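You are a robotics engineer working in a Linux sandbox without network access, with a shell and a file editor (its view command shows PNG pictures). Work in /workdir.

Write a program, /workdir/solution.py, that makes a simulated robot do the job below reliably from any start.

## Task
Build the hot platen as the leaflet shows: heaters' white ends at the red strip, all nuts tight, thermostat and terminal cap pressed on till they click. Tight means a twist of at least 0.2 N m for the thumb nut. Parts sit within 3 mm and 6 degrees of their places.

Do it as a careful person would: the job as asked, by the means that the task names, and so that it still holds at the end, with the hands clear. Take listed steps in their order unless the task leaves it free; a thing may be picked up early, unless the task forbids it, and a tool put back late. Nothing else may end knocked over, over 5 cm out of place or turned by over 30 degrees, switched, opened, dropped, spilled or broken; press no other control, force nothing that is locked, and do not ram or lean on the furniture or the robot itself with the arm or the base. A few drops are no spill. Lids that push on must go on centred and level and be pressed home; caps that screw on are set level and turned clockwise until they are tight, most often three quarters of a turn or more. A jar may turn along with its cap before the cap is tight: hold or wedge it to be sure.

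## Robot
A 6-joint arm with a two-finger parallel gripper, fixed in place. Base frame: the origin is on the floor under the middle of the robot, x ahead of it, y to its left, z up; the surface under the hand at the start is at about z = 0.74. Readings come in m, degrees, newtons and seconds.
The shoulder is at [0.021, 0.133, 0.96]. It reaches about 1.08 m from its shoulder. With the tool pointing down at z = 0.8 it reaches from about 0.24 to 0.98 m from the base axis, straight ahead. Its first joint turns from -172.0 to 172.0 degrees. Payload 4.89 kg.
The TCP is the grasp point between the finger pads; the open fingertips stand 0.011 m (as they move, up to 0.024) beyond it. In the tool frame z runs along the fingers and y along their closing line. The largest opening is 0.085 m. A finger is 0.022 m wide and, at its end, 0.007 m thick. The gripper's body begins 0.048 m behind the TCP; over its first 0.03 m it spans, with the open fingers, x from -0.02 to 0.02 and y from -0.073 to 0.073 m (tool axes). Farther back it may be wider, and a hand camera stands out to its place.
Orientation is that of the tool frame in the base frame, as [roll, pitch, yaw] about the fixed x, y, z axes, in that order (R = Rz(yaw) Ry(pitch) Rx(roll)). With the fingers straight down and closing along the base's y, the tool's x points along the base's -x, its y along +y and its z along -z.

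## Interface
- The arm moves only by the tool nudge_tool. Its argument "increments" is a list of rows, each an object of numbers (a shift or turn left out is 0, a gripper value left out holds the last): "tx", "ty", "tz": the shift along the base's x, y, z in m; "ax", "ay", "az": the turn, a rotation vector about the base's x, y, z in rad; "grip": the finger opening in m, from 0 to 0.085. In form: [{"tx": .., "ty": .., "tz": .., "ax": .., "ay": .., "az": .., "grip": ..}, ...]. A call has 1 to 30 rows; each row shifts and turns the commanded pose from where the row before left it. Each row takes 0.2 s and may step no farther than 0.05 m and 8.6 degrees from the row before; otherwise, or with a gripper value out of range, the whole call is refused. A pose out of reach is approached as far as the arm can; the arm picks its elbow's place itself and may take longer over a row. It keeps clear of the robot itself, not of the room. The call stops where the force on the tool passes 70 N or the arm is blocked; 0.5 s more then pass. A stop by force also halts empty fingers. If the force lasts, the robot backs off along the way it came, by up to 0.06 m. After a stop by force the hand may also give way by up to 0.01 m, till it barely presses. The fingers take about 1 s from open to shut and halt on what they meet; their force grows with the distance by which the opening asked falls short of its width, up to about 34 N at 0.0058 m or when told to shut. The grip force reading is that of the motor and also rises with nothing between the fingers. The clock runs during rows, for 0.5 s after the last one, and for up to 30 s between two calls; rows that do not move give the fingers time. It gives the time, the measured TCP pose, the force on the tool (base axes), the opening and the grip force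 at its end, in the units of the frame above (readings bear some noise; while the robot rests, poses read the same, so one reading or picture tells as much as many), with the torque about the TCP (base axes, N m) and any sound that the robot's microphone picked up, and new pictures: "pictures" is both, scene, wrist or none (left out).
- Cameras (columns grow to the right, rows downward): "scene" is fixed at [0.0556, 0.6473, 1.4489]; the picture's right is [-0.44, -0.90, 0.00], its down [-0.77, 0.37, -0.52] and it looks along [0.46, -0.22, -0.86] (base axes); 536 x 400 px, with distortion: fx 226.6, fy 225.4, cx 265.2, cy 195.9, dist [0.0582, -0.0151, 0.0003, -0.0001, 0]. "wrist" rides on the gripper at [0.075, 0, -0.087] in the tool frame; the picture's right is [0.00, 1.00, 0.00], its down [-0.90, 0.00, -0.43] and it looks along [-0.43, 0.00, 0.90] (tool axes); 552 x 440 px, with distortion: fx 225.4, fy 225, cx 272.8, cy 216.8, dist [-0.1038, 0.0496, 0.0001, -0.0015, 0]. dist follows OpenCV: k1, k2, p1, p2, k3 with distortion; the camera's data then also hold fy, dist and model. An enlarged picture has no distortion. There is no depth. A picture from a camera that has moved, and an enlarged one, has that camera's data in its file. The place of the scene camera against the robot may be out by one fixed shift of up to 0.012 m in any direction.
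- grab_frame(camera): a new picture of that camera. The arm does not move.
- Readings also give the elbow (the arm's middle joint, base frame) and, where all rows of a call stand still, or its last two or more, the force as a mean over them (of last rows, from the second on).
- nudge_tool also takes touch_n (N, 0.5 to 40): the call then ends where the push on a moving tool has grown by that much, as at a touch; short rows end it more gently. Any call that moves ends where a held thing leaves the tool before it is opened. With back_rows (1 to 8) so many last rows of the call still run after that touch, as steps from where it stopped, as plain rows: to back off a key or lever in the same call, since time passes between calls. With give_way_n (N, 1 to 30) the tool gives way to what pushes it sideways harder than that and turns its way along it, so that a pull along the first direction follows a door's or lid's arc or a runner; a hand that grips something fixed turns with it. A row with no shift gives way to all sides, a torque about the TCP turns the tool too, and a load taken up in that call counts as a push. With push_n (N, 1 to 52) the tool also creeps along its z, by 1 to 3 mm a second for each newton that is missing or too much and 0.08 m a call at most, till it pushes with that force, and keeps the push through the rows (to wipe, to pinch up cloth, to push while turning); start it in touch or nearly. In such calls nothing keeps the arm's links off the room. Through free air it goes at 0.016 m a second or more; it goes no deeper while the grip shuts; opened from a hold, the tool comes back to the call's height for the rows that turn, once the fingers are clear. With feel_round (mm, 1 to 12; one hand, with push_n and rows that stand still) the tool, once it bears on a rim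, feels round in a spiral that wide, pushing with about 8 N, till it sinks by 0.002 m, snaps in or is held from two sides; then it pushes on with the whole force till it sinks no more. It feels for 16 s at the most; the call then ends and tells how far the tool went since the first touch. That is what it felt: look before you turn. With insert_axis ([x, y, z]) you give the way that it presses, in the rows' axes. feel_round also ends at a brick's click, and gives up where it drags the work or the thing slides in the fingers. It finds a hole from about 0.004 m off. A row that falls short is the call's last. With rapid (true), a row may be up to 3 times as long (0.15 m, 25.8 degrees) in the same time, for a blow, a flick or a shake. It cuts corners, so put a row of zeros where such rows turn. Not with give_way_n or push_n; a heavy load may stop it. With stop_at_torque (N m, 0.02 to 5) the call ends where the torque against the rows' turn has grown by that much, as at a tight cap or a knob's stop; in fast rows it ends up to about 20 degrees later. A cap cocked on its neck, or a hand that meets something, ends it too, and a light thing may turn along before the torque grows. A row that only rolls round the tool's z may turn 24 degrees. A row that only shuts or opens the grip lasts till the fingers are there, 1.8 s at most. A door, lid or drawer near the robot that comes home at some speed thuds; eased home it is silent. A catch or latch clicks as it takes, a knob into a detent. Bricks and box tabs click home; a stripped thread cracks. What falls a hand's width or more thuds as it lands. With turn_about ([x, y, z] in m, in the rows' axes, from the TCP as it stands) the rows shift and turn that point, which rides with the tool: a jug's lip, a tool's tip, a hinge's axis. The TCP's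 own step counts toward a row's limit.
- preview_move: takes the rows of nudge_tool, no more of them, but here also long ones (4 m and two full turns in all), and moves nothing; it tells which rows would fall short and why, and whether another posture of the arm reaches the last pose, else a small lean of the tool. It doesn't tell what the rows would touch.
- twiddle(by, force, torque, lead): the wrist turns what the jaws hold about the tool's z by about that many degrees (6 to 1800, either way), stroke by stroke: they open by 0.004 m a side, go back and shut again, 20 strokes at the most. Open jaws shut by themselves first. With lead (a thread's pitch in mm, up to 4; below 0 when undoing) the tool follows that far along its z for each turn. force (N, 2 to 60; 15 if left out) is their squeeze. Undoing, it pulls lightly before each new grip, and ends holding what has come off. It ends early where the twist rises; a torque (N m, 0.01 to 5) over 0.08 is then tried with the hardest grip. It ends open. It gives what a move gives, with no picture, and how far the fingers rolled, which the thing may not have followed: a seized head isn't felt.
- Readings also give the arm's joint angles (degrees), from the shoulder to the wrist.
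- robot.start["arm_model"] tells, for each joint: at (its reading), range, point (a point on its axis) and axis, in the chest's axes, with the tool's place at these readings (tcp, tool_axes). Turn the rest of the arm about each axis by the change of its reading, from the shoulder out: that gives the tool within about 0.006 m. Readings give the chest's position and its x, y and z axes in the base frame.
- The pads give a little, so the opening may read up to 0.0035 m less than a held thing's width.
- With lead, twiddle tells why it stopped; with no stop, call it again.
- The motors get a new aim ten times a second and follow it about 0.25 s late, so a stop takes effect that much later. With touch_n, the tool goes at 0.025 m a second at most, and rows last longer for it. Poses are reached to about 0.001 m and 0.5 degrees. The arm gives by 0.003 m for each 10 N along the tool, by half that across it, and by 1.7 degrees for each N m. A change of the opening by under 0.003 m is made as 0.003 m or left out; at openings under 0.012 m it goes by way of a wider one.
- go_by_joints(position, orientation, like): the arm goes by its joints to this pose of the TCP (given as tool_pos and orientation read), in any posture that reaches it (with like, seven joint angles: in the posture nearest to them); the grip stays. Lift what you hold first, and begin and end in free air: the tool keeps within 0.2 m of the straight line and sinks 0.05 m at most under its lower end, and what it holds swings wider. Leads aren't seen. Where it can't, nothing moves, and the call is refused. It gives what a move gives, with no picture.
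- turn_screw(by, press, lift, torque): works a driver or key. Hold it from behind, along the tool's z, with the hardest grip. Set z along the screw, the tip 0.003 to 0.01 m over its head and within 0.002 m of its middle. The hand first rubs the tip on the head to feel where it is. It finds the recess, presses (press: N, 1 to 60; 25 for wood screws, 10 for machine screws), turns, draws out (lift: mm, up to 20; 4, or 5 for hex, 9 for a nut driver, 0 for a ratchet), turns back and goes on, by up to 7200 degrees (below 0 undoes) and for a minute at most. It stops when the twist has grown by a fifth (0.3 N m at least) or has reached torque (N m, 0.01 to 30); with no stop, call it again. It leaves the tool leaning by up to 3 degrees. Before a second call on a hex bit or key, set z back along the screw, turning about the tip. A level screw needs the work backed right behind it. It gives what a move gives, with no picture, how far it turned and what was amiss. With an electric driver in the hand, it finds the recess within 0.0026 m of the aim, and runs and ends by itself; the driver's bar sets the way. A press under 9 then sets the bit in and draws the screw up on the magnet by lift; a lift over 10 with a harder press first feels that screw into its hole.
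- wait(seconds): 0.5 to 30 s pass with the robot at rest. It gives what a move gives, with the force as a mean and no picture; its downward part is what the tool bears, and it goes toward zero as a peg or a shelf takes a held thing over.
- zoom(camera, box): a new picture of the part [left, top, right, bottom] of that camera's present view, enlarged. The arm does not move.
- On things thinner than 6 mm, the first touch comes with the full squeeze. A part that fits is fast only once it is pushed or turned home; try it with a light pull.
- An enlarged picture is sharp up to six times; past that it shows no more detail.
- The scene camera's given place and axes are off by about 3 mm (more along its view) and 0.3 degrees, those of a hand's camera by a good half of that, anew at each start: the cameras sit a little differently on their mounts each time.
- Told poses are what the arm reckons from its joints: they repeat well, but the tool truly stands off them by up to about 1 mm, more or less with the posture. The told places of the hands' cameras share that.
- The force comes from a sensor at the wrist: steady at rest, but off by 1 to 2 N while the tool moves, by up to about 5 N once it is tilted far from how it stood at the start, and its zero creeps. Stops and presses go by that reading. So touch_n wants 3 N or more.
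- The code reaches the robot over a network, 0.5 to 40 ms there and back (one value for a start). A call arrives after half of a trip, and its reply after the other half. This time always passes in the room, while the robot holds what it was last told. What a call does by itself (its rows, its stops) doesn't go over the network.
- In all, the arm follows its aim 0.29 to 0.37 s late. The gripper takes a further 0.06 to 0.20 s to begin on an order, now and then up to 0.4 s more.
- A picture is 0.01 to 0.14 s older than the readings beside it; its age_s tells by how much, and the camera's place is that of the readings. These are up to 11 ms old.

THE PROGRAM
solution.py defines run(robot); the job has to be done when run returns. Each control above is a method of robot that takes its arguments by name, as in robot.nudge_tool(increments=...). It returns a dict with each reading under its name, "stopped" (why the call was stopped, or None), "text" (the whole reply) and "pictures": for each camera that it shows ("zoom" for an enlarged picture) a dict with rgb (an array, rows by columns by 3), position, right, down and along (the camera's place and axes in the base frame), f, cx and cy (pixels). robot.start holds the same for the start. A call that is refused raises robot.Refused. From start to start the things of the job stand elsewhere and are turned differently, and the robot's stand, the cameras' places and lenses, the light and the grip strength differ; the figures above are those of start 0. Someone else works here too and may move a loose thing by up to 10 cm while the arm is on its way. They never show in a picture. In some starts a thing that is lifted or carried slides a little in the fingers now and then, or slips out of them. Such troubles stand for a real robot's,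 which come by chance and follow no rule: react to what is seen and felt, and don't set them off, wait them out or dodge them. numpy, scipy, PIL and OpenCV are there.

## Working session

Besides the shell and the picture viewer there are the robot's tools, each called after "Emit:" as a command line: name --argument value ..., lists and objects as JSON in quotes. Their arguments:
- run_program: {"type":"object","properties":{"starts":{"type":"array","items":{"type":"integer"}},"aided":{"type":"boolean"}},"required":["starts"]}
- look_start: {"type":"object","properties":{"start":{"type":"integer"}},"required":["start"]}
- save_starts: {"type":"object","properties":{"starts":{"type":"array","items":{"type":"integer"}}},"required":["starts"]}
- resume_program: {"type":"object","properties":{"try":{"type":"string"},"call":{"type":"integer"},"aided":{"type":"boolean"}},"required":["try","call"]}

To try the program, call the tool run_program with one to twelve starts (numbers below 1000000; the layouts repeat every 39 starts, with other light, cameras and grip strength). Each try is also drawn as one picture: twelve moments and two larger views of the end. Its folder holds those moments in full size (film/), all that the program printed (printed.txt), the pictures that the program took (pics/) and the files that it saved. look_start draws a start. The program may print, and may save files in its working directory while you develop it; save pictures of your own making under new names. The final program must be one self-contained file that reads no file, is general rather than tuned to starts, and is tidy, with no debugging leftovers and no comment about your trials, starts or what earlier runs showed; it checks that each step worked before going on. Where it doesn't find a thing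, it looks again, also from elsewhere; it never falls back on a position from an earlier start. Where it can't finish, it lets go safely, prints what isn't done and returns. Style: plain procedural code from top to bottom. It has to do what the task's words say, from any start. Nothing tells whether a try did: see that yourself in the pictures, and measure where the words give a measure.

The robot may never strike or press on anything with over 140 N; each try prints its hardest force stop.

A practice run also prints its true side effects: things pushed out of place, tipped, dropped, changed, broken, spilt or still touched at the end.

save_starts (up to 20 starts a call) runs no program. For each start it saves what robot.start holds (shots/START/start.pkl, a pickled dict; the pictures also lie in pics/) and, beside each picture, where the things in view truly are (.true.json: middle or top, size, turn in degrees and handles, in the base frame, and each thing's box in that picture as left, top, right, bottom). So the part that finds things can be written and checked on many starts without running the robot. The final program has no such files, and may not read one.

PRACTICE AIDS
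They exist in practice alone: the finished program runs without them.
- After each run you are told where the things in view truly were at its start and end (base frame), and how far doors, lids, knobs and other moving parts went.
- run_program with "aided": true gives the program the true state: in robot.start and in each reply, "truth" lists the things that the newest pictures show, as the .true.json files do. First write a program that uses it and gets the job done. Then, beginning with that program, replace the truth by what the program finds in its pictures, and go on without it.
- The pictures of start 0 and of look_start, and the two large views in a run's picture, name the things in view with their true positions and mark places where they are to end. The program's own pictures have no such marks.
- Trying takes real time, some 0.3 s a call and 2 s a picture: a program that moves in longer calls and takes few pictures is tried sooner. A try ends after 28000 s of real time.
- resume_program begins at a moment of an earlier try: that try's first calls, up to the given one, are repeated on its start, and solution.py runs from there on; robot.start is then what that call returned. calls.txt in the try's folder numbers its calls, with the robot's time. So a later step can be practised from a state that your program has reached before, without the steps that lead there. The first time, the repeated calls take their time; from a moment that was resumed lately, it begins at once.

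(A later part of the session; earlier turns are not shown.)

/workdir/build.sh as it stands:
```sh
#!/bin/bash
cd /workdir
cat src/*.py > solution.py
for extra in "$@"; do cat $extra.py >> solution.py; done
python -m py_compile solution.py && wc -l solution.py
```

```bash
cd /workdir && cat src/h_*.py
```

```text
# ---------------------------------------------------------------- choosing where and how to grip and to let go

def clutter(tops, kind, place):
    """Heights for all but the part itself that these top views show: flat things, small things, and big ones."""
    wide = tops[0]
    taken = wide["seen"] & ~over_platen(wide["spots"])
    for top in tops:
        taken &= ~(top["bare"] | covered_by(top, carry(place, points_of(kind))))
    taken = ndimage.binary_opening(taken, np.ones((2, 2)))
    depth = ndimage.distance_transform_edt(taken | ~wide["seen"]) * CELL
    big = (depth > 0.07) & taken
    flat = np.max([likeness(wide["tint"], tint, 0.2) for tint in (WOOD, COPPER, PALE_GREEN)], axis=0) > 0.5
    heights = np.where(flat, 0.011, 0.02) * taken
    if big.any():
        heights = np.maximum(heights, 2 * depth * taken * (ndimage.distance_transform_edt(~big) * CELL < 0.08))
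    return heights


def ground_round(point, loose=None):
    """Height maps round a point, a cell to the mm: the platen, loose things, and both with a margin."""
    corner = point[:2] - 0.2
    firm = np.zeros((400, 400), np.float32)
    solids = [carry(STATE["base"], solid) for solid in BASE_SOLIDS]
    solids += [carry(seat_pose(seat), s["points"] * (1, 0.5 if kind == "heater" else 1, 1))
               for kind, seat in STATE["placed"] for s in SHAPES[kind]]
    for solid in sorted(solids, key=lambda points: points[:, 2].max()):
        cells = cv2.convexHull(np.int32((solid[:, :2] - corner) / MM + 0.5))
        cv2.fillConvexPoly(firm, cells, solid[:, 2].max() - TABLE)
    loose = np.zeros_like(firm) if loose is None else cv2.resize(np.float32(loose), (400, 400), interpolation=0)
    near = cv2.dilate(np.maximum(firm, loose), cv2.getStructuringElement(cv2.MORPH_ELLIPSE, (11, 11)))
    return {"corner": corner, "layers": np.pad(np.stack([firm, loose, near], -1), ((1, 1), (1, 1), (0, 0)))}


def heights_at(ground, points):
    cells = np.clip(np.int32((points[:, :2] - ground["corner"]) / MM + 1.5), 0, 401)
    return ground["layers"][cells[:, 1], cells[:, 0]]


def hand_points(opening):
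    """Points all over the hand, its camera and the wrist, in the tool frame."""
    pieces = hand_pieces(opening) + [cuboid((45, 98), (-30, 30), (-120, -80)), cuboid((-36, 36), (-36, 36), (-280, -85))]
    shares = np.arange(4)[:, None] / 6
    points = [(piece[:, None, None] * shares + piece[None, :, None] * (1 - shares)).reshape(-1, 3) for piece in pieces]
    return np.unique(np.round(np.vstack(points), 4), axis=0)


def crowding(tool, hand, ground):
    """What it costs to have the hand there: endless if it meets the table or the platen."""
    points = carry(tool, hand)
    depths = heights_at(ground, points) - (points[:, 2:] - TABLE)
    if depths[:, 0].max() > MM:
        return np.inf
    return np.sum(np.clip(depths[:, 1:] / 0.004, 0, 1) * [1, 0.05])


def lean_of(tool):
    return angle_between(tool[:3, 2], -UP)


def grasps(kind, place):
    """The tool poses that grip a part where it lies, each with a cost for leaning, being off its middle or shallow."""
    if kind in LONG or LYING[0] < tilt_of(place) < LYING[1]:
        yaws = heading(place[:3, 0 if kind in LONG else 2]) + np.array([0, 180])
    else:
        yaws = range(0, 360, 15)
    rolls = (0, -4, 4, -8, 8) if kind in LONG else (0,)
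    offsets = (8, 16, 24, 32, 42, 52, 58) if kind in LONG else (2, 4, 6)
    reach = finger_reach(width_of(kind))
    tips = cuboid((-11, 11), np.array([-1, 1]) * (GRIPS[kind][0] / 2 + 11), (5,))
    band = carry(place, cuboid((0,), (0,), GRIPS[kind][1] + np.arange(-4, 5)))
    floor = TABLE + 0.0017 + max(lowest(kind, place), 0) * (kind in ROUND)
    found = []
    for yaw, lean, roll in product(yaws, (0, -5, 5, -10, 10, -20, 20, -30, 30, -45, 45, -55, -62), rolls):
        turn = tool_turn(yaw, lean) @ spin("x", roll)
        askew = 0.6 * abs(roll) if kind in LONG else 30 * abs(turn[:, 1] @ place[:3, 2])
        for offset in (0, *offsets, *np.negative(offsets)):
            points = band + offset * MM * (place[:3, 0] if kind in LONG else towards(yaw))
            spot = np.r_[points[4, :2], max(points[4, 2], floor - np.min(tips @ turn[2]))]
            tool = pose(spot - turn[:, 2] * (reach - 0.005), turn)
            pinched = carry(inverse(tool), points if kind in LONG else band)
            missed = np.sum((np.abs(pinched[:, 0]) > 0.0105) | (pinched[:, 2] > reach))
            if missed < 6 or kind in LONG:
                found.append((0.08 * abs(lean) + askew + 6 * abs(offset) / offsets[-1] + 1.5 * missed, tool))
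    return sorted(found, key=lambda grasp: grasp[0])


def as_gripped(kind, held):
    """A part's pose in the tool frame once the pads have centred it and turned it square to them."""
    position = held[:3, 3] * [1, 0, 1]
    if kind == "cover":
        return pose(position, held[:3, :3])
    axis = unit(held[:3, 0 if kind in LONG else 2] * [1, 0, 1])
    side = np.array([0, -np.sign(axis[0]) or 1, 0])
    if kind in LONG:
        return pose(position, np.stack([axis, side, np.cross(axis, side)], 1))
    return pose(position, np.stack([np.cross(side, axis), side, axis], 1))


def plan_release(kind, held, start, targets, ground, limit=np.inf):
    """The best of the tool poses that put a held part at one of the targets: (cost, target's number, pose)."""
    count = 24 if kind in ROUND else 2 if kind in ("bar", "block") else 1
    turns = spin("z", np.arange(count)[:, None] * 360 / count)
    best = limit, None, None
    for number, target in enumerate(targets):
        leans = np.degrees(np.arccos(np.clip(-(turns @ held[2, :3]) @ target[2, :3], -1, 1)))
        costs = 0.5 * number + 0.35 * tilt_of(target) + 0.1 * leans
        for choice in np.flatnonzero((leans < 65) & (costs < best[0])):
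            tool = target @ pose(turn=turns[choice]) @ inverse(held)
            if costs[choice] < best[0] and within_reach(tool):
                cost = costs[choice] + abs(last_joint(tool)) / 150 + abs(last_joint(tool) - last_joint(start)) / 200
                cost += 15 * apart(carry(tool, STATE["mount"][:3, 3]), np.mean(targets, axis=0)[:3, 3])
                if cost < best[0]:
                    best = min(best, (cost + crowding(tool, STATE["hands"][kind], ground), number, tool),
                               key=lambda plan: plan[0])
    return best


def overlap(kind, tool, other):
    """How nearly the fingertips come down on the same spots in two grasps, from 0 to 1."""
    tips = [(0, side * (width_of(kind) / 2 + 0.006), 0.022) for side in (-1, 1)]
    return max(0, 1 - min(apart(a, b) for a, b in product(carry(tool, tips), carry(other, tips))) / 0.028)


def plan_grasp(kind, place, ground, targets, target_ground):
    """The best way to bring a part to one of the targets: (cost, pose to grip at, target's number, pose to let go)."""
    best = np.inf, None, None, None
    for cost, tool in grasps(kind, place):
        if cost >= best[0]:
            break
        cost += sum(20 * overlap(kind, tool, other) for other in STATE["failed"])
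        if cost < best[0] and within_reach(tool):
            cost += abs(last_joint(tool)) / 100 + crowding(tool, STATE["hands"][kind], ground)
            if cost < best[0]:
                held = as_gripped(kind, inverse(tool) @ place)
                more, number, goal = plan_release(kind, held, tool, targets, target_ground, best[0] - cost)
                if goal is not None:
                    best = cost + more, tool, number, goal
    return best


def aligned(kind, held, target, tool):
    """The tool pose that puts a held part at a target, with the part turned about as it is at the given one."""
    turn = heading((inverse(target) @ tool @ held)[:3, 0])
    return target @ pose(turn=spin("z", turn if kind in ROUND else 180 * round(turn / 180))) @ inverse(held)


def resting_places(kind, place):
    """Looks for bare table near a part, well within reach. Returns poses just over it, and the ground there."""
    point = place[:3, 3]
    stand_over(point)
    view = look(point, 0.5)
    top = top_view(view, point, 0.36)
    angle = heading(place[:3, 0]) if kind == "cover" else bearing_of(point) + 90
    size = (90, 80) if kind == "cover" else (30, 30) if kind in ROUND else PATCHES[kind][3]
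    free = top["bare"] | covered_by(top, carry(place, points_of(kind)), 4)
    taken = cv2.filter2D(np.float32(~free), -1, stencil(*size, angle, -99, 99 + 25), borderType=cv2.BORDER_REPLICATE)
    radius = np.linalg.norm((top["spots"] - STATE["shoulder"])[..., :2], axis=2)
    cost = 20 * taken + np.linalg.norm(top["spots"] - point, axis=2) + 20 * np.maximum(radius - 0.87, 0)
    spot = top["spots"][np.unravel_index(np.argmin(cost), cost.shape)]
    tilts = (90,) if kind == "sensor" else (0, 90, 180) if kind in ROUND else (0,)
    turns = [spin("yz", [tilt, angle + more]) for tilt in tilts for more in (0, 180)]
    places = [pose(spot - turn @ patch_middle(kind), turn) for turn in turns]
    places = [shifted(rest, (2 * MM - lowest(kind, rest)) * UP) for rest in places]
    return places, ground_round(spot, clutter([top_view(view, spot)], kind, place))


def plan_way(kind, place, ground, targets):
    """Plans a grasp for the seats, or for resting places if the part is toppled or hard to seat as it lies."""
    plan = np.inf, None, None, None
    if kind == "sensor" or tilt_of(place) < STANDING[1]:
        plan = plan_grasp(kind, place, ground, targets, ground_round(STATE["base"][:3, 3]))
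    if plan[0] < 14:
        return plan, []
    rests, rest_ground = resting_places(kind, place)
    detour = plan_grasp(kind, place, ground, rests, rest_ground)
    return (detour, rests) if detour[0] + 8 < plan[0] else (plan, [])


def plan_shove(kind, place, ground, way, length, height):
    """The best stroke of the shut fingers that moves a part along a level way: (cost, first pose, last pose)."""
    middle = carry(place, patch_middle(kind))
    extent = (carry(place, points_of(kind)) - middle) @ way
    ahead = middle + np.outer(extent.max() + np.linspace(0, length, 8), way)
    ahead[:, 2] = TABLE + lowest(kind, place) + 2 * MM
    hand, best = hand_points(0), (np.inf, None, None)
    for swing, lean, side in product((0, -8, 8, -16, 16, 90, -90, 180), (0, -20, -45, -55), (0, -4, 4, -8, 8)):
        turn = tool_turn(heading(way) + swing, lean)
        tips = cuboid((-11, 11), (-7, 7), (24,)) @ turn.T
        spot = middle + (extent.min() - 0.012 - np.max(tips @ way)) * way + side * MM * np.cross(UP, way)
        spot[2] = TABLE + height - tips[:, 2].min()
        stroke = [pose(spot + share * (length + 0.012) * way, turn) for share in np.linspace(0, 1, 5)]
        cost = 0.08 * abs(lean) + 0.4 * abs(side) + 3 * min(crowding(np.eye(4), ahead, ground), 10)
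        if cost < best[0] and within_reach(stroke[0]) and within_reach(stroke[-1]):
            cost += abs(last_joint(stroke[0])) / 100 + sum(crowding(tool, hand, ground) for tool in stroke)
            best = min(best, (cost, stroke[0], stroke[-1]), key=lambda plan: plan[0])
    return best
```

```bash
cd /workdir && cat src/i_*.py
```

```text
# ---------------------------------------------------------------- handling a part

def holding(kind):
    return -4 * MM < STATE["opening"] - width_of(kind) < 2.5 * MM


def let_go(kind):
    set_grip(width_of(kind) + 6 * MM)
    STATE["load"] = np.zeros((0, 3))
    rise(0.045)


def refit(kind, place, slack):
    """Looks at a resting part and fits it again, free to shift by about slack mm and to turn on what it rests on."""
    upward = np.abs(place[2, :3])
    freedom = np.r_[0.4 + slack * np.sqrt(np.maximum(1 - upward ** 2, 0)), 0.4 + slack * upward]
    view = look(carry(place, points_of(kind)), 0.012)
    return max((fit([view], SHAPES[kind], place, freedom, reaches) for reaches in ((1.5, 1, 0.7), (4, 2.5, 1.5, 0.7))),
               key=lambda result: result[1])


def take(kind, place, tool):
    """Grips a part and lifts it. Returns its pose in the tool frame, or None."""
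    tried_here = among(tool[:3, 3], [other[:3, 3] for other in STATE["failed"]])
    STATE["failed"].append(tool)
    if travel(drawn_in(shifted(tool, 0.035 * UP)), grip=width_of(kind) + 7 * MM):
        return None
    now, score = refit(kind, place, 3)
    if score > 0.3:
        tool, place = now @ inverse(place) @ tool, now
    elif not tried_here:
        return None
    move(drawn_in(shifted(tool, 0.022 * UP)), tool, step=0.005, touch_n=7)
    if np.linalg.norm(difference(tool, STATE["tool"])[:3]) < 3 * MM:
        set_grip(0)
        if holding(kind):
            held = as_gripped(kind, inverse(STATE["tool"]) @ place)
            STATE["load"] = carry(held, points_of(kind))
            STATE["failed"].pop()
            rise(0.03)
            return held
        if tried_here and STATE["opening"] < 3 * MM:
            STATE["rejected"].append(carry(place, patch_middle(kind)))
    let_go(kind)
    return None


def measure_held(kind, held):
    """Fits a part where it is in the fingers, since it may have slid down or turned between the pads."""
    view = look(carry(STATE["tool"] @ held, points_of(kind)), 0.01)
    guess = view["tool"] @ held
    freedom = (1.5, 1, 0.5, 0.7, 0.7, 0 if kind in ROUND else 2)
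    place, score = fit([view], SHAPES[kind], guess, freedom, (3, 2, 1, 0.7, 0.5))
    freedom = (4, 4, 4, 5, 5, 8) if kind == "cover" else (1, 1, 4, 1, 2, 1) if kind in ROUND else (4, 1, 4, 1, 7, 1)
    for drop, turn in ((0, 0), (4, 0), (8, 0), (0, -8), (0, 8), (0, -20), (0, 20))[:3 if kind in ROUND else None]:
        pads = view["tool"] @ pose([0, 0, 0.015])
        sway = pads @ pose(turn=spin("y", turn)) @ inverse(pads)
        slid, fitness = fit([view], SHAPES[kind], shifted(sway @ guess, -drop * MM * UP), freedom,
                            (7, 4, 2.5, 1.5, 0.7, 0.5))
        if fitness - 0.12 > score and (slid[2, 3] < guess[2, 3] + MM or kind not in ROUND):
            place, score = slid, fitness - 0.12
        if score > 0.7:
            break
    held = inverse(view["tool"]) @ place
    STATE["load"] = carry(held, points_of(kind))
    return held


def set_down(kind, tool):
    """Lowers what the hand holds till it rests, and lets go."""
    travel(drawn_in(shifted(tool, 0.025 * UP)))
    move(shifted(tool, -3 * MM * UP), step=0.004, touch_n=5)
    let_go(kind)


def aim_at(kind, seat):
    """A seat's pose, corrected by a close look at the stud or terminal that the part goes on to."""
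    target = seat_pose(seat)
    if kind not in PEGS:
        return target
    view = look(carry(target, PEGS[kind]["points"]), 0.01)
    place, score = fit([view], [PEGS[kind]], target, (1, 1, 0, 0, 0, 0), (1.5, 1, 0.7, 0.5))
    return place if score > 0.45 else target


def skirt_platen(goal):
    """Carries a small part round the platen's near side to a corner, not over the gaps between the heaters."""
    here, there = (carry(inverse(STATE["base"]), tool[:3, 3]) for tool in (STATE["aim"], goal))
    side = np.sign(there[0]) * 0.115
    corners = [(-side, max(here[1], -0.105)), (-side, -0.105)] * bool(here[0] * side < 0 and here[1] > -0.09)
    corners += [(side, -0.105)] * bool(abs(here[0] - side) > 0.02 and (corners or here[1] < -0.075))
    stops = [pose(carry(STATE["base"], (x, y, 0.125)), goal[:3, :3]) for x, y in corners + [(side, there[1])]]
    return travel(stops[0]) or move(*map(drawn_in, stops))


def line_up(kind, held, seat, goal):
    """Brings a held part just over its seat. Returns the part's pose in the hand and the tool's goal, or None."""
    over = (ENTRIES[kind][0] + 28) * MM * UP
    for _ in range(4):
        if goal is None or travel(shifted(goal, over)) or not holding(kind):
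            break
        held = measure_held(kind, held)
        if kind == "cover" or track_base():
            better = aligned(kind, held, aim_at(kind, seat), goal)
            if alike(goal, better, 0.008, 5):
                near = shifted(better, over - 0.024 * UP)
                move(near, step=0.012)
                settle(near, carry(held, cuboid((-72, 72) if kind in ("bar", "block", "cover") else (0,), (0,), (0,))))
                return held, better
        elif not recover_base():
            break
        goal = plan_release(kind, held, goal, [seat_pose(seat)], ground_round(STATE["base"][:3, 3]))[2]
    return held, None


def lower(kind, goal):
    """Lowers a part from just over its seat, feeling for the way where it catches. Tells whether it found it."""
    def above():
        return STATE["tool"][2, 3] - goal[2, 3]

    entry, found = np.array(ENTRIES[kind]) * MM
    move(shifted(STATE["aim"], -min(8 * MM, entry) * UP), step=0.0015, touch_n=4)
    for newtons, radius in ((5, 1.5), (5, 3), (8, 1.5), (16, 0)):
        move(shifted(STATE["aim"], -(above() + MM) * UP), step=0.003, touch_n=5)
        caught = above()
        if caught > 2 * MM and holding(kind):
            push(newtons)
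        if above() > max(found, caught - MM) and holding(kind) and radius and kind != "heater":
            push(8, feel_round=radius)
        if above() < found or not holding(kind) or kind == "heater":
            break
    return above() < found and holding(kind)


def press_home(*forces):
    """Pushes harder and harder till there is a click."""
    for newtons in forces:
        push(newtons)
        if STATE["clicked"]:
            return


def put(kind, held, seat, goal):
    """Puts a held part in a seat and lets go. Returns None, or the part's pose in the hand if it is still there."""
    for _ in range(3):
        held, goal = line_up(kind, held, seat, goal)
        if goal is None:
            break
        STATE["clicked"] = False
        if lower(kind, goal) or (kind in CLICKING and STATE["clicked"]):
            if kind in CLICKING:
                press_home(20, 32)
            let_go(kind)
            return None
        rise(0.02)
    return held


def lay_flat(kind, place, ground):
    """Grips a slab that stands on its edge by its faces, tips it and lets it topple. Tells whether it got hold."""
    middle, thickness = carry(place, patch_middle(kind)), 2 * patch_middle(kind)[2]
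    hand, plans = hand_points(thickness + 5 * MM), []
    for turn, lean, roll in product((0, 180), (0, -20, -45), (47, -47)):
        tool = pose(middle + (width_of(kind) / 2 - 0.001) * UP, tool_turn(heading(place[:3, 0]) + turn, lean))
        tool = shifted(tool, -0.019 * tool[:3, 2])
        tipped = pose(middle) @ twist(np.r_[0, 0, 0, np.radians(roll) * place[:3, 0]]) @ pose(-middle) @ tool
        sunk = lowest(kind, place) - lowest(kind, tipped @ inverse(tool) @ place)
        tipped = shifted(tipped, (sunk + 1.5 * MM) * UP)
        if within_reach(tool) and within_reach(tipped):
            plans.append((0.08 * abs(lean) + crowding(tool, hand, ground) + crowding(tipped, hand, ground), tool, tipped))
    cost, tool, tipped = min(plans, key=lambda plan: plan[0], default=(np.inf, None, None))
    if cost > 50 or travel(drawn_in(shifted(tool, 0.03 * UP)), grip=thickness + 12 * MM):
        return False
    if not move(tool, step=0.005, touch_n=7):
        set_grip(0)
    gripped = abs(STATE["opening"] - thickness) < 4 * MM
    if gripped:
        move(shifted(tool, 0.01 * UP), shifted(tipped, 0.01 * UP), step=0.006)
        move(tipped, step=0.003, touch_n=4)
    set_grip(thickness + 5 * MM)
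    move(STATE["aim"] @ pose([0, 0, -0.025]), step=0.005)
    rise(0.04)
    return gripped


def shove(kind, place, ground):
    """Moves a part that can't be gripped where it is: draws it in if it is far, else slides it out."""
    middle = carry(place, patch_middle(kind))
    along = towards(heading(place[:3, 0]))
    across = np.cross(UP, along)
    low = lowest(kind, place)
    if radius_of(middle) > 0.9:
        inward = -towards(bearing_of(middle))
        strokes = [(np.sign(across @ inward) * across if kind in LONG else inward, 0.06, low + 0.003)]
    else:
        ways = [along, -along] if kind in LONG else [STATE["base"][:3, :3] @ towards(45 * k) for k in range(8)]
        ways.sort(key=lambda way: way @ (STATE["base"][:3, 3] - middle))
        strokes = [(way, length, low + 0.004) for length in (0.06 if kind in LONG else 0.034, 0.02) for way in ways]
    plans = [plan_shove(kind, place, ground, *stroke) for stroke in strokes]
    _, first, last = plans[np.argmin([plan[0] + 25 * number / len(plans) for number, plan in enumerate(plans)])]
    STATE["failed"].clear()
    if first is None or travel(drawn_in(shifted(first, 0.035 * UP)), grip=0):
        STATE["rejected"].append(middle)
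        return
    if not move(first, step=0.005, touch_n=7):
        move(last, step=0.005, touch_n=8)
        STATE["leads"][0] = middle + difference(first, STATE["tool"])[:3]
        move(changed(STATE["aim"], 0.1 * difference(last, first)))
    rise(0.04)


# ---------------------------------------------------------------- finishing and checking a part in its seat

def offset_in_seat(kind, seat, above=0.0):
    """Looks at a seat. Returns where the part is in the seat's frame, or None if no part shows there."""
    target = seat_pose(seat)
    guess = shifted(target, above * UP)
    for again in (False, True):
        if again:
            stand_over(target[:3, 3], 0.23, 0.04)
            track_base()
        view = look(carry(guess, points_of(kind)), 0.012)
        freedom = (3, 1, 1, 0, 1, 1) if kind == "heater" else (0.7, 0.7, 3, 1.5, 1.5, 0.7)
        place, score = max((fit([view], SHAPES[kind], guess, freedom, reaches)
                            for reaches in ((1.5, 1, 0.7), (4, 2.5, 1.5, 0.7))), key=lambda result: result[1])
        if score > 0.3 and marks_score([view], kind, place) > -0.18:
            return inverse(target) @ place
    return None


def upright_over(kind, seat, offset, height):
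    """A tool pose with the fingertips that high over the foot of a round part in its seat."""
    spot = carry(seat_pose(seat) @ offset, [0, 0, height]) + finger_reach(width_of(kind)) * UP
    tools = [with_last_joint(spot, -UP, joint) for joint in range(-90, 91, 15)]
    ground = ground_round(spot)
    return min(tools, key=lambda tool: crowding(tool, STATE["hands"][kind], ground)
               + abs(last_joint(tool) - last_joint(STATE["tool"])) / 200)


def press_on_top(kind, seat, offset):
    tool = upright_over(kind, seat, offset, points_of(kind)[:, 2].max())
    travel(shifted(tool, 0.02 * UP), grip=0)
    move(shifted(tool, 0.005 * UP), step=0.01)
    move(shifted(tool, -0.004 * UP), step=0.002, touch_n=5)
    press_home(25, 38, 52)
    rise(0.045)
    set_grip(width_of(kind) + 6 * MM)


def tighten(seat, offset):
    """Turns a nut down its stud. Tells whether the twist rose to the torque."""
    tool = upright_over("nut", seat, offset, 0.005)
    travel(shifted(tool, 0.02 * UP), grip=width_of("nut") + 8 * MM)
    settle(shifted(tool, 0.02 * UP), np.zeros((1, 3)))
    move(shifted(STATE["aim"], -0.02 * UP), step=0.004, touch_n=7)
    stopped = "" if STATE["tool"][2, 3] - tool[2, 3] < 4 * MM else "blocked"
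    for _ in range(3):
        stopped = stopped or call("twiddle", by=1800, force=20, torque=NUT_TORQUE, lead=1.0)
    rise(0.045)
    return "rose to the torque" in stopped


def make_fast(kind, seat):
    """Presses or tightens a part that has been put in its seat, and checks how it sits. Tells whether it is done."""
    fast = kind != "nut" and (kind not in CLICKING or STATE["clicked"])
    for turn in range(5):
        if kind != "cover":
            track_base()
        offset = offset_in_seat(kind, seat, 0.0 if fast else 0.003)
        if offset is None or np.abs(offset[:2, 3]).max() > (5 if kind == "cover" else 2.6) * MM or tilt_of(offset) > 5:
            return False
        if offset[2, 3] < 2 * MM and (fast or kind in CLICKING and turn):
            return True
        if kind == "nut" and offset[2, 3] < 0.009:
            fast = tighten(seat, offset)
        elif kind in CLICKING and turn < 2:
            press_on_top(kind, seat, offset)
            fast = STATE["clicked"]
        else:
            return False
    return False


def finish(kind, seat):
    """Books a part as placed if it can be made fast in that seat."""
    STATE["placed"].append((kind, seat))
    done = make_fast(kind, seat)
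    if not done:
        STATE["placed"].pop()
    return done


# ---------------------------------------------------------------- the job

def add_part(kind, place, tops):
    """Brings a loose part to a seat, or at least a step nearer. Tells whether it filled a seat."""
    seats = free_seats(kind)
    targets = [seat_pose(seat) for seat in seats]
    STATE["clicked"] = False
    for seat, target in zip(seats, targets):
        right_way = kind not in ("heater", "cover") or angle_between(place[:3, 0], target[:3, 0]) < 10
        if np.linalg.norm(place[:3, 3] - target[:3, 3]) < 0.009 and right_way and finish(kind, seat):
            return True
    STATE["leads"].insert(0, carry(place, patch_middle(kind)))
    ground = ground_round(tops[0]["middle"], clutter(tops, kind, place))
    if kind in ("bar", "block") and tilt_of(place) > LYING[0]:
        if not lay_flat(kind, place, ground):
            shove(kind, place, ground)
        return False

    (cost, tool, number, goal), rests = plan_way(kind, place, ground, targets)
    failures = len(STATE["failed"])
    crowded = np.inf if tool is None else crowding(tool, STATE["hands"][kind], ground)
    if crowded > (10 if failures else 45) or failures > 2:
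        return shove(kind, place, ground)
    held = take(kind, place, tool)
    if held is None:
        return False

    if holding(kind) and rests:
        place = rests[number]
        held = measure_held(kind, held)
        STATE["leads"][0] = carry(place, patch_middle(kind))
        return set_down(kind, aligned(kind, held, place, goal))
    if holding(kind) and kind == "spacer" and not over_platen(place[:3, 3]):
        skirt_platen(goal)
    if holding(kind):
        held = put(kind, held, seats[number], goal)
        if held is None:
            STATE["leads"][0] = targets[number][:3, 3]
            return finish(kind, seats[number])
    if STATE["opening"] > 3 * MM:
        STATE["failed"].append(tool)
        return set_down(kind, place @ inverse(held))
    STATE["leads"][0] = STATE["tool"][:3, 3] * [1, 1, 0] + TABLE * UP
    return let_go(kind)


def recheck():
    """After a mishap, strikes off the parts that lie loose in their seats and are no longer there."""
    for kind, seat in list(STATE["placed"]):
        exposed = {"heater": len(free_seats("bar")) == 2, "sensor": bool(free_seats("cover"))}.get(kind)
        if exposed and not make_fast(kind, seat):
            STATE["placed"].remove((kind, seat))


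def assemble():
    """Works through the leaflet's steps, and stops at the first that can't be done."""
    kind, setbacks = None, 0
    for _ in range(80):
        due = [other for other in SEATS if free_seats(other)]
        if due and kind != due[0]:
            kind = due[0]
            list_leads(kind)
        found = due and setbacks < 14 and search(kind)
        if not found:
            return
        if add_part(kind, *found):
            if setbacks:
                recover_base()
                recheck()
            STATE["failed"].clear()
            STATE["leads"] = [lead for lead in STATE["leads"] if not over_platen(lead)]
            setbacks = 0
        else:
            setbacks += 1
            recover_base()


def run(robot):
    start = robot.start
    STATE.clear()
    STATE.update(robot=robot, lens=start["pictures"]["wrist"], mount_error=np.zeros(6), load=np.zeros((0, 3)),
                 shoulder=np.add(start["chest position"], start["arm_model"]["point"][0]), clicked=False,
                 hands={kind: hand_points(width_of(kind) + 6 * MM) for kind in SEATS}, placed=[], failed=[])
    take_in(start)
    STATE.update(aim=STATE["tool"], mount=inverse(STATE["tool"]) @ told_pose(STATE["lens"]),
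                 bearings=table_bearings(start["pictures"]["scene"]))
    try:
        rise(TABLE + 0.21 - STATE["aim"][2, 3])
        survey((0.6, 0.92), -8)
        if find_base():
            assemble()
    except robot.Refused as refusal:
        print(f"The robot refused a call: {refusal}")
    if len(STATE["load"]):
        move(shifted(STATE["aim"], (TABLE - STATE["aim"][2, 3]) * UP), step=0.004, touch_n=5)
        set_grip(STATE["opening"] + 6 * MM)
    rise(max(TABLE + 0.21 - STATE["aim"][2, 3], 0))
    missing = [f"{kind} ({len(free_seats(kind))})" for kind in SEATS if free_seats(kind)]
    print("Not done: " + ", ".join(missing) if missing else "The platen is built.")
```

Emit:
resume_program --try "022_start12" --call 871

```text
start 12: the program crashed; ended at 1325 s after 1 calls; force stops 0; side effects: none; picture: runs/023_start12/film.png
truly, at the start (base frame, m): cartridge heater middle [0.421, 0.722, 0.758], turned 132.0 degrees; cartridge heater middle [0.345, 0.769, 0.758], turned -70.0 degrees; cartridge heater middle [0.484, 0.683, 0.758], turned -47.0 degrees; cartridge heater middle [0.509, 0.656, 0.758], turned -47.0 degrees; heat sensor middle [0.738, 0.506, 0.754], turned -131.0 degrees; copper clamp bar middle [0.407, 0.407, 0.745], turned 149.0 degrees; insulating block middle [0.323, 0.759, 0.746], turned 49.0 degrees; copper clamp bar middle [0.325, 0.591, 0.745], turned 107.0 degrees; insulating block middle [0.235, 0.799, 0.746], turned 48.0 degrees; platen cover middle [0.888, 0.317, 0.767], turned 166.0 degrees; white spacer middle [0.62, 0.673, 0.747], turned 86.0 degrees; white spacer middle [0.587, 0.378, 0.747], turned 171.0 degrees; white spacer middle [0.635, 0.285, 0.747], turned 128.0 degrees; white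 spacer middle [0.762, 0.16, 0.747], turned 61.0 degrees; safety thermostat middle [0.675, 0.514, 0.749], turned -3.0 degrees; terminal cap middle [0.71, 0.238, 0.749], turned -95.0 degrees
truly, at the end (base frame, m): 
Traceback (most recent call last):
  File "solution.py", line 1738, in run
    try: _run(_Robot(robot))
         ~~~~^^^^^^^^^^^^^^^
  File "solution.py", line 1750, in _resumed
    lens = robot.grab_frame(camera="wrist")["pictures"]["wrist"]; _D["pics"] = 0
           ~~~~~~~~~~~~~~~~^^^^^^^^^^^^^^^^
  File "solution.py", line 1733, in g
    _log('  .', n, {a: b for a, b in k.items() if a not in ("increments", "insert_axis")}, np.round((r["tool_pos"] - g0) * 1e3, 1), 'F', r["force"], r.get("mean force", ''), r["gripper_width"], r.get("heard") or '', r.get("fingers rolled", ''), (r["stopped"] or '')[:75])
                                                                                                     ~^^^^^^^^^^^^
KeyError: 'tool_pos'
```

```bash
cd /workdir && cat dev.py && cat drop.py modeB.py && cat cs.py && cat pq.py && cat sm.py && cat keep.sh
```

```text
# ---- development logging (never part of the final program)
import warnings; warnings.filterwarnings("ignore", "Gimbal")
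import functools, time as _time, pickle as _pickle
np.set_printoptions(suppress=True, linewidth=250, precision=2)
_LOG = open("log.txt", "w", buffering=1)
_D = {"clock": 0, "pics": 0, "calls": 0, "depth": 0, "truth": None}
def _show(P):
    return str(np.round(np.r_[(P[:3, 3]) * 1e3, Rotation.from_matrix(P[:3, :3]).as_euler('xyz', degrees=True)], 1)).replace('  ', ' ').replace('  ', ' ')
def _fmt(x):
    if isinstance(x, np.ndarray):
        return _show(x) if x.shape == (4, 4) else str(np.round(x * 1e3).astype(int)) if x.size <= 3 else '~'
    if isinstance(x, (tuple, list)): return '(' + ','.join(map(_fmt, x[:6])) + ')'
    if isinstance(x, dict): return '{}'
    if isinstance(x, (float, np.floating)): return '%.3g' % x
    return str(x)[:70]
def _log(*a): print('%6.0f c%d p%d ' % (_D["clock"], _D["calls"], _D["pics"]) + ' ' * _D["depth"] + ' '.join(map(str, a)), file=_LOG)
def _wrap(name, args=True, enter=False):
    fn = globals()[name]
    @functools.wraps(fn)
    def inner(*a, **k):
        if enter: _log('>', name, ' '.join(map(_fmt, a)))
        _D["depth"] += 1; t = _time.process_time()
        try: r = fn(*a, **k)
        finally: _D["depth"] -= 1
        t = _time.process_time() - t
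        _log(name, ' '.join(map(_fmt, a)) if args and not enter else '', '->', _fmt(r), '[%.0fs cpu]' % t if t > 4 else '')
        return r
    globals()[name] = inner
for _n in ("table_bearings", "calibrate", "recover_base", "refit", "offset_in_seat", "tighten", "press_on_top", "resting_places", "plan_grasp", "take", "lower", "finish", "set_down", "shove", "lay_flat", "sightings", "line_up"): _wrap(_n, _n in ("sightings", "offset_in_seat"))
for _n in ("inspect", "survey", "add_part"): _wrap(_n, enter=True)
_fit = fit
def fit(*a, **k):
    r = _fit(*a, **k); _D.setdefault("fits", []).append(r[1]); return r
def _scored(name, what):
    fn = globals()[name]
    def inner(*a, **k):
        _D["fits"] = []; b = STATE.get("base"); r = fn(*a, **k)
        _log(name, what(a, r, b), 'best %.2f of %d' % (max(_D["fits"] + [0]), len(_D["fits"]))); return r
    globals()[name] = inner
_scored("track_base", lambda a, r, b: _show(inverse(b) @ STATE["base"]))
_scored("measure_held", lambda a, r, b: _show(r) + ' d' + _show(inverse(a[1]) @ r))
_scored("aim_at", lambda a, r, b: _show(inverse(seat_pose(a[1])) @ r))
_scored("offset_in_seat", lambda a, r, b: '')
_scored("recover_base", lambda a, r, b: _show(inverse(b) @ STATE["base"]))
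_scored("calibrate", lambda a, r, b: _show(STATE["base"]) + str(STATE["mount_error"] * 1e3))
_look = look
def look(*a):
    t = STATE["tool"]; v = _look(*a); d = difference(t, v["tool"])
    if np.abs(d[:3]).max() > 0.0004 or np.abs(d[3:]).max() > 0.003: _log('   drift', d[:3] * 1e3, np.degrees(d[3:]))
    return v
_identify = identify
def identify(views, *a):
    r = _identify(views, *a)
    if len(views) > 1: _log('identify', _fmt(r))
    return r
_NAMES = {'cartridge heater': 'heater', 'heat sensor': 'sensor', 'copper clamp bar': 'bar', 'insulating block': 'block', 'platen cover': 'cover', 'white spacer': 'spacer', 'safety thermostat': 'thermostat', 'terminal cap': 'cap', 'thumb nut': 'nut'}
_MID = dict(heater=0, sensor=14.5, bar=5, block=6, cover=27.5, spacer=7, thermostat=9, cap=9, nut=7.5)
_CASES = []
def _truth(kind, place):
    if place is None or kind not in _MID: return None
    c = carry(place, [0, 0, _MID[kind] * MM]); T = [t for t in _D["truth"] or [] if _NAMES.get(t["name"]) == kind]
    t = min(T, key=lambda t: np.linalg.norm(c - t["centre"]), default=None)
    if t and np.linalg.norm(c - t["centre"]) < 0.04:
        _log('    vs truth', np.round((c - t["centre"]) * 1e3, 1), 'tilt', t.get("tilt"), '%.1f' % tilt_of(place)); return t
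def _case(name, place_of):
    fn = globals()[name]
    def inner(*a, **k):
        before = dict(load=STATE["load"], shoulder=STATE["shoulder"], tool=STATE["tool"], base=STATE.get("base"), p0=_D["pics"]); r = fn(*a, **k)
        place = place_of(a, r)
        _CASES.append(dict(name=name, args=a, result=r if name != "inspect" else r and r[0], pic=_D["pics"], truth=a and _truth(a[0], place), mount=STATE["mount"], mount_error=STATE["mount_error"], opening=STATE["opening"], tint=STATE["table_tint"], placed=list(STATE["placed"]), base_after=STATE.get("base"), **before))
        return r
    globals()[name] = inner
_case("inspect", lambda a, r: r and r[0]); _case("refit", lambda a, r: r[0]); _case("measure_held", lambda a, r: STATE["tool"] @ r)
_case("track_base", lambda a, r: None); _case("recover_base", lambda a, r: None); _case("offset_in_seat", lambda a, r: None if r is None else seat_pose(a[1]) @ r); _case("aim_at", lambda a, r: None)
_plan_way = plan_way
def plan_way(kind, place, ground, targets):
    r = _plan_way(kind, place, ground, targets); t = r[0][1]
    if t is not None and crowding(t, STATE["hands"][kind], ground) > 3: _log("crowded %.0f" % crowding(t, STATE["hands"][kind], ground))
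    return r
_lower = lower
def lower(kind, goal):
    _D["goal"] = goal; _log('start', _show(inverse(pose(goal[:3, 3])) @ STATE["tool"]))
    return _lower(kind, goal)
class _Robot:
    def __init__(s, r): s._r = r
    def __getattr__(s, n):
        f = getattr(s._r, n)
        if n in ("start", "Refused"): return f
        def g(**k):
            r = f(**k); _D["calls"] += 1; _D["clock"] = r.get("clock", _D["clock"]); _D["pics"] += bool(r.get("pictures"))
            if n == "zoom": _D["truth"] = r.get("truth")
            if n != "zoom" and (r["stopped"] or r.get("heard") or n != "nudge_tool" or "push_n" in k or max(map(abs, r["force"])) > 6):
                g0 = _D.get("goal", np.eye(4))[:3, 3]
                _log('  .', n, {a: b for a, b in k.items() if a not in ("increments", "insert_axis")}, np.round((r["tool_pos"] - g0) * 1e3, 1), 'F', r["force"], r.get("mean force", ''), r["gripper_width"], r.get("heard") or '', r.get("fingers rolled", ''), (r["stopped"] or '')[:75])
            return r
        return g
_run = run
def run(robot):
    try: _run(_Robot(robot))
    finally: _pickle.dump(_CASES, open("cases.pkl", "wb")); _log('END', STATE.get("placed") and len(STATE["placed"]))
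_move = move
def move(*goals, **k):
    r = _move(*goals, **k)
    if r and k.get("touch_n") in (7, 8, 12) and "force" in r:
        _log("   TOUCH at", _show(inverse(goals[-1]) @ STATE["tool"]), "lean %.0f" % lean_of(STATE["tool"])); _look(carry(STATE["tool"], [0, 0, 0.02]), 0.035)
    return r


# ---- practice harness: lets go of parts on purpose to exercise the recovery
import os, re as _re
_m = _re.search(r"start(\d+)", os.getcwd())
_H = {"done": set()}
_put = put
def put(kind, held, seat, goal):
    if "rng" not in _H:
        n = int(_m[1]) if _m else int(abs(STATE["lens"]["f"]) * 1000) % 1000
        _H.update(rng=np.random.default_rng(n + SEED), mode=MODES[n % len(MODES)]); _log("MODE", _H["mode"], os.getcwd())
    rng, mode = _H["rng"], _H["mode"]
    key = (kind, len(free_seats(kind)))
    chance, platen = mode.get(kind, (0, False))
    if key in _H["done"] or rng.random() > chance:
        _H["done"].add(key); return _put(kind, held, seat, goal)
    _H["done"].add(key)
    here = STATE["tool"]
    way = unit((goal - here)[:3, 3] * [1, 1, 0])
    if platen:
        spot = goal[:3, 3] - way * rng.uniform(0.02, 0.09)
    else:
        spot = here[:3, 3] + way * rng.uniform(0, max(apart(here[:3, 3], STATE["base"][:3, 3]) - 0.16, 0))
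    turn = goal[:3, :3] if platen else here[:3, :3]
    if kind in ROUND and not platen:
        turn = turn @ spin("y", rng.choice([30, 40, 50, 58]))
        if not within_reach(pose(spot, turn)): turn = here[:3, :3]
    elif platen:
        turn = spin("z", rng.uniform(-20, 20)) @ turn
    tool = pose(spot, turn)
    tool[2, 3] = TABLE + (0.094 if free_seats("cover") else 0.11) - np.min(STATE["load"] @ turn[2])
    travel(tool)
    set_grip(STATE["opening"] + 0.006); set_grip(0)
    _log("FORCED DROP", kind, "platen" if platen else "table", _show(inverse(STATE["base"]) @ STATE["tool"]))
    return held
_make_fast = make_fast
def make_fast(kind, seat):
    return offset_in_seat(kind, seat, 0.003) is not None if kind == "nut" and not TIGHTEN else _make_fast(kind, seat)
SEED, TIGHTEN = 1, False
_T = dict(heater=(.4, False), thermostat=(1, False), sensor=(1, False), bar=(.8, False), block=(.3, False), spacer=(.3, False), cover=(.3, False), nut=(.4, False), cap=(1, False))
MODES = [_T, dict(heater=(.4, True), spacer=(.5, True), cap=(1, True)), dict(thermostat=(1, True), sensor=(1, True), block=(.6, True), nut=(.4, True)), dict(bar=(.7, True), spacer=(.3, True), cover=(1, True))]
"""offline replay of saved cases with the current src"""
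import glob,json,pickle,numpy as np,cv2
from PIL import Image
exec(''.join(open(f).read() for f in sorted(glob.glob('/workdir/src/*.py'))))
np.set_printoptions(suppress=True,linewidth=220,precision=2)
def rundir(r): return sorted(glob.glob("/workdir/runs/%s*"%r),key=len)[0]
def picfiles(r): return sorted(glob.glob(rundir(r)+'/pics/*zoom*.png'),key=lambda f:int(f.split('/')[-1].split('_')[0]))
def cases(r): return pickle.load(open(rundir(r)+'/cases.pkl','rb'))
def restore(c):
    STATE.update(mount=c['mount'],mount_error=c['mount_error'],table_tint=c['tint'],placed=list(c['placed']),base=c['base'],tool=c['tool'],opening=c['opening'],load=c.get('load',np.zeros((0,3))),shoulder=c.get('shoulder',np.array([.06,0,.96])),failed=[],leads=[],rejected=[])
    STATE.setdefault('hands',{k:hand_points(width_of(k)+6*MM) for k in SEATS})
def getview(r,n,opening=None):
    f=picfiles(r)[n-1]; c=json.load(open(f.replace('.png','.json'))); c['rgb']=np.array(Image.open(f).convert('RGB'))
    return make_wrist_view(c,STATE['opening'] if opening is None else opening)
def uselook(v):
    global look
    def look(*a): STATE['tool']=v['tool']; return v
def show(P): return np.round(np.r_[P[:3,3]*1e3,Rotation.from_matrix(P[:3,:3]).as_euler('xyz',degrees=True)],1)
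def draw(view,items,k=1):
    im=cv2.resize(np.clip(view['image'],0,255).astype(np.uint8)[:,:,::-1],None,fx=k,fy=k,interpolation=cv2.INTER_CUBIC).copy()
    for shapes,place in items:
        for s in shapes:
            e=find_edges(view,place,s,.0005) if s['tilts'][0]<=tilt_of(place)<s['tilts'][1] else None
            if e:
                for u,w in zip(project(view,carry(place,e['points'])),e['weights']): cv2.circle(im,tuple(int(x) for x in ((u+.5)*k-.5)*16),16,(255,0,255) if w>.3 else (0,255,255),-1,cv2.LINE_AA,4)
    return im
def grid(ims,cols,k=1,out='/workdir/pics/m1.png'):
    h=max(i.shape[0] for i in ims);w=max(i.shape[1] for i in ims)
    ims=[cv2.copyMakeBorder(i,0,h-i.shape[0],0,w-i.shape[1],cv2.BORDER_CONSTANT) for i in ims]
    while len(ims)%cols: ims.append(ims[0]*0)
    M=np.vstack([np.hstack(ims[i:i+cols]) for i in range(0,len(ims),cols)])
    cv2.imwrite(out,cv2.resize(M,None,fx=k,fy=k,interpolation=cv2.INTER_AREA))
"""pq.py RUNPREFIX cols scale start:pic,pic start:pic ... -> pics/m1.png"""
import sys,glob,cv2,numpy as np
cols=int(sys.argv[2]); k=float(sys.argv[3]); ims=[]
for a in sys.argv[4:]:
    s,ps=a.split(':'); run='/workdir/runs/%s_start%s'%(sys.argv[1],s)
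    fs=sorted(glob.glob(run+'/pics/*zoom*.png'),key=lambda f:int(f.split('/')[-1].split('_')[0]))
    for n in ps.split(','):
        im=cv2.resize(cv2.imread(fs[int(n)-1]),(int(552*k),int(443*k)),interpolation=cv2.INTER_AREA); cv2.putText(im,s+':'+n,(4,18),0,.6,(0,255,255),2); ims.append(im)
while len(ims)%cols: ims.append(ims[0]*0)
cv2.imwrite('/workdir/pics/m1.png',np.vstack([np.hstack(ims[i:i+cols]) for i in range(0,len(ims),cols)]))
"""anomaly-only summary of runs: sm.py RUNPREFIX [width]"""
import sys,glob,re,numpy as np
W=int(sys.argv[2]) if len(sys.argv)>2 else 260
for d in sorted(glob.glob('/workdir/runs/%s*'%sys.argv[1]),key=lambda d:int(d.split('start')[-1])):
    try: L=open(d+'/log.txt').read().splitlines()
    except OSError: print(d,'no log'); continue
    print('==',d.split('/')[-1],L[-1].strip(),'|',open(d+'/printed.txt').read().strip().splitlines()[-1][:150])
    ev=[];kind='base';p0=0;t0=0;nones=0
    for l in L:
        m=re.match(r'\s*(\d+) c(\d+) p(\d+) +(.*)',l)
        if not m: continue
        t,c,p,s=int(m[1]),int(m[2]),int(m[3]),re.sub(' +',' ',m[4]); w=s.split()
        nums=lambda x:[float(v) for v in re.findall(r'-?\d+\.?\d*',x)]
        if s.startswith('> survey') and t>5: ev.append('SURVEY@p%d'%p)
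        if s.startswith('> inspect'): kind=w[2]
        if s.startswith('inspect -> None'): ev.append('n%d'%p)
        if s.startswith('> add_part'): p0=p;t0=t
        if s.startswith('calibrate [') and float(w[-3])<.65: ev.append('calib %s'%w[-3])
        if s.startswith('plan_grasp'):
            v=s.split('(')[1].split(',')[0]
            if float(v)>14: ev.append('c'+v)
        if s.startswith('crowded'): ev.append('cr'+w[1])
        if s.startswith('FORCED'): ev.append('[DROP %s]'%w[3])
        if s.startswith('> add_part'):
            q=nums(s.split('[')[1].split(']')[0]); tl=np.degrees(np.arccos(np.cos(np.radians(q[3]))*np.cos(np.radians(q[4]))))
            if tl>8 or q[2]>762: ev.append('<tilt%d z%d>'%(tl,q[2]-740))
        if s.startswith('take -> None'): ev.append('TAKEFAIL@p%d'%p)
        if s.startswith('refit') and nums(s.split('],')[1])[0]<.5: ev.append('refit %s@p%d'%(nums(s.split('],')[1])[0],p))
        if s.startswith('measure_held'):
            dd=nums(s.split(' d[')[1].split(']')[0])
            if max(map(abs,dd[:3]))>2.5 or max(map(abs,dd[3:5]))>3 or float(w[-3])<.4: ev.append('slid%s s%s@p%d'%(str([round(x) for x in dd]).replace(' ',''),w[-3],p))
        if s.startswith(('track_base [','recover_base [')):
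            dd=nums(s.split('[')[1].split(']')[0])
            if max(map(abs,dd))>3.5 or float(w[-3])<.52: ev.append('%s%s s%s@p%d'%(w[0][:5],str([round(dd[i]) for i in (0,1,5)]).replace(' ',''),w[-3],p))
        if s.startswith('vs truth'):
            dd=nums(s.split('[')[1].split(']')[0])
            if max(map(abs,dd))>2.6: ev.append('err%s@p%d'%(str([round(x) for x in dd]).replace(' ',''),p))
        if s.startswith('line_up') and s.rstrip().endswith('None)'): pass
        if s.startswith('lower -> False'): ev.append('LOWERFAIL@p%d'%p)
        if s.startswith('finish -> False'): ev.append('FINISHFAIL@p%d'%p)
        if s.startswith('tighten -> False'): ev.append('TIGHTFAIL')
        for k in ('set_down','shove','press_on_top','lay_flat'):
            if s.startswith(k): ev.append(k)
        if s.startswith('. '):
            if 'feel_round' in s: ev.append('feel')
            if re.search("'touch_n': (12|7|8)",s) and 'stopped' in s: ev.append('touch%s@c%d'%(re.search(r"'touch_n': (\d+)",s)[1],c))
            for k in ('thud','crack','left the','blocked','passed','short'):
                if k in s: ev.append('%s@c%d'%(k.upper(),c))
        if s.startswith('add_part'):
            ok='True' in s
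            if ev and (not ok or set(ev)!={'feel'}): print(('  %4ds p%d %s %s: '%(t0,p0,kind,'ok' if ok else 'NO')+' '.join(ev))[:W])
            ev=[]
    if ev: print(('  end: '+kind+' '+' '.join(ev))[:W])
#!/bin/bash
# copies a run's pictures out of runs/ so that they survive a restart
cd /workdir; for d in runs/$1*; do n=$(basename $d); mkdir -p kept/$n; cp -r $d/pics kept/$n/img; done; du -sh kept
```

```bash
cd /workdir && sed -i 's/if n != "zoom" and (r\["stopped"\]/if n not in ("zoom", "grab_frame") and (r["stopped"]/' dev.py && python mkres.py 022_start12 250 && python sm.py 022_start12 400 | tail -20
```

```text
1766 solution.py
call 871 cap [0.662 0.335 0.74 ]
   865s p172 spacer NO: n167 n168 <tilt90 z8> c19.3 set_down
  1045s p205 nut NO: THUD@c704 [DROP table]
  1118s p218 nut NO: <tilt90 z12> cinf shove
  1148s p222 nut NO: THUD@c771 [DROP table]
  1181s p227 nut NO: <tilt179 z15> c49.6 set_down
  1224s p233 nut NO: <tilt90 z12> set_down
  1301s p246 cap NO: THUD@c866 [DROP table]
  1334s p251 cap NO: feel feel feel LOWERFAIL@p255 feel feel feel LOWERFAIL@p258 feel feel feel LOWERFAIL@p261 set_down
  1618s p264 cap NO: feel feel feel LOWERFAIL@p268 feel feel feel LOWERFAIL@p271 feel feel feel LOWERFAIL@p274 set_down
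  1889s p277 cap NO: c22.7 c22.7 feel feel feel LOWERFAIL@p282 feel feel feel LOWERFAIL@p285 feel feel feel LOWERFAIL@p288 set_down
  2165s p291 cap NO: c26.6 c26.6 shove
  2196s p295 cap NO: feel feel feel LOWERFAIL@p299 feel feel feel LOWERFAIL@p302 feel feel feel LOWERFAIL@p305 set_down
  2466s p308 cap NO: feel feel feel LOWERFAIL@p312 feel feel feel LOWERFAIL@p315 feel feel feel LOWERFAIL@p318 set_down
  2736s p321 cap NO: c22.9 c22.9 feel feel feel LOWERFAIL@p326 feel feel feel LOWERFAIL@p329 feel feel feel LOWERFAIL@p332 set_down
  3012s p335 cap NO: c26.6 c26.6 shove
  3043s p339 cap NO: feel feel feel LOWERFAIL@p343 feel feel feel LOWERFAIL@p346 feel feel feel LOWERFAIL@p349 set_down
  3313s p352 cap NO: feel feel feel LOWERFAIL@p356 feel feel feel LOWERFAIL@p359 feel feel feel LOWERFAIL@p362 set_down
  3584s p365 cap NO: c22.2 c22.2 feel feel feel LOWERFAIL@p370 feel feel feel LOWERFAIL@p373 feel feel feel LOWERFAIL@p376 set_down
  3859s p379 cap NO: c27.2 c27.2 shove
  3890s p383 cap NO: feel feel feel LOWERFAIL@p387 feel feel feel LOWERFAIL@p390 feel feel feel LOWERFAIL@p393 set_down
```

Emit:
resume_program --try "022_start12" --call 871

```text
start 12: the program ran to its end; ended at 2138 s after 327 calls; force stops 0; side effects: none; picture: runs/024_start12/film.png
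truly, at the start (base frame, m): cartridge heater middle [0.421, 0.722, 0.758], turned 132.0 degrees; cartridge heater middle [0.345, 0.769, 0.758], turned -70.0 degrees; cartridge heater middle [0.484, 0.683, 0.758], turned -47.0 degrees; cartridge heater middle [0.509, 0.656, 0.758], turned -47.0 degrees; heat sensor middle [0.738, 0.506, 0.754], turned -131.0 degrees; copper clamp bar middle [0.407, 0.407, 0.745], turned 149.0 degrees; insulating block middle [0.323, 0.759, 0.746], turned 49.0 degrees; copper clamp bar middle [0.325, 0.591, 0.745], turned 107.0 degrees; insulating block middle [0.235, 0.799, 0.746], turned 48.0 degrees; platen cover middle [0.888, 0.317, 0.767], turned 166.0 degrees; white spacer middle [0.62, 0.673, 0.747], turned 86.0 degrees; white spacer middle [0.587, 0.378, 0.747], turned 171.0 degrees; white spacer middle [0.635, 0.285, 0.747], turned 128.0 degrees; white spacer middle [0.762, 0.16, 0.747], turned 61.0 degrees; safety thermostat middle [0.675, 0.514, 0.749], turned -3.0 degrees; terminal cap middle [0.71, 0.238, 0.749], turned -95.0 degrees
truly, at the end (base frame, m): platen cover middle [0.531, 0.49, 0.808], turned -45.0 degrees; terminal cap middle [0.68, 0.285, 0.749], turned -5.0 degrees; thumb nut middle [0.443, 0.503, 0.821], turned -88.0 degrees; thumb nut middle [0.544, 0.401, 0.821], turned 152.0 degrees; thumb nut middle [0.517, 0.577, 0.821], turned 6.0 degrees; thumb nut middle [0.618, 0.474, 0.821], turned -27.0 degrees; heater plate middle [0.531, 0.489, 0.78], turned -45.0 degrees; sensor stand middle [0.595, 0.613, 0.75], turned -44.0 degrees; heater stand middle [0.475, 0.696, 0.749], turned -51.0 degrees; leaflet middle [0.698, 0.799, 0.873], turned -43.0 degrees
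[('cap', 1)]
```

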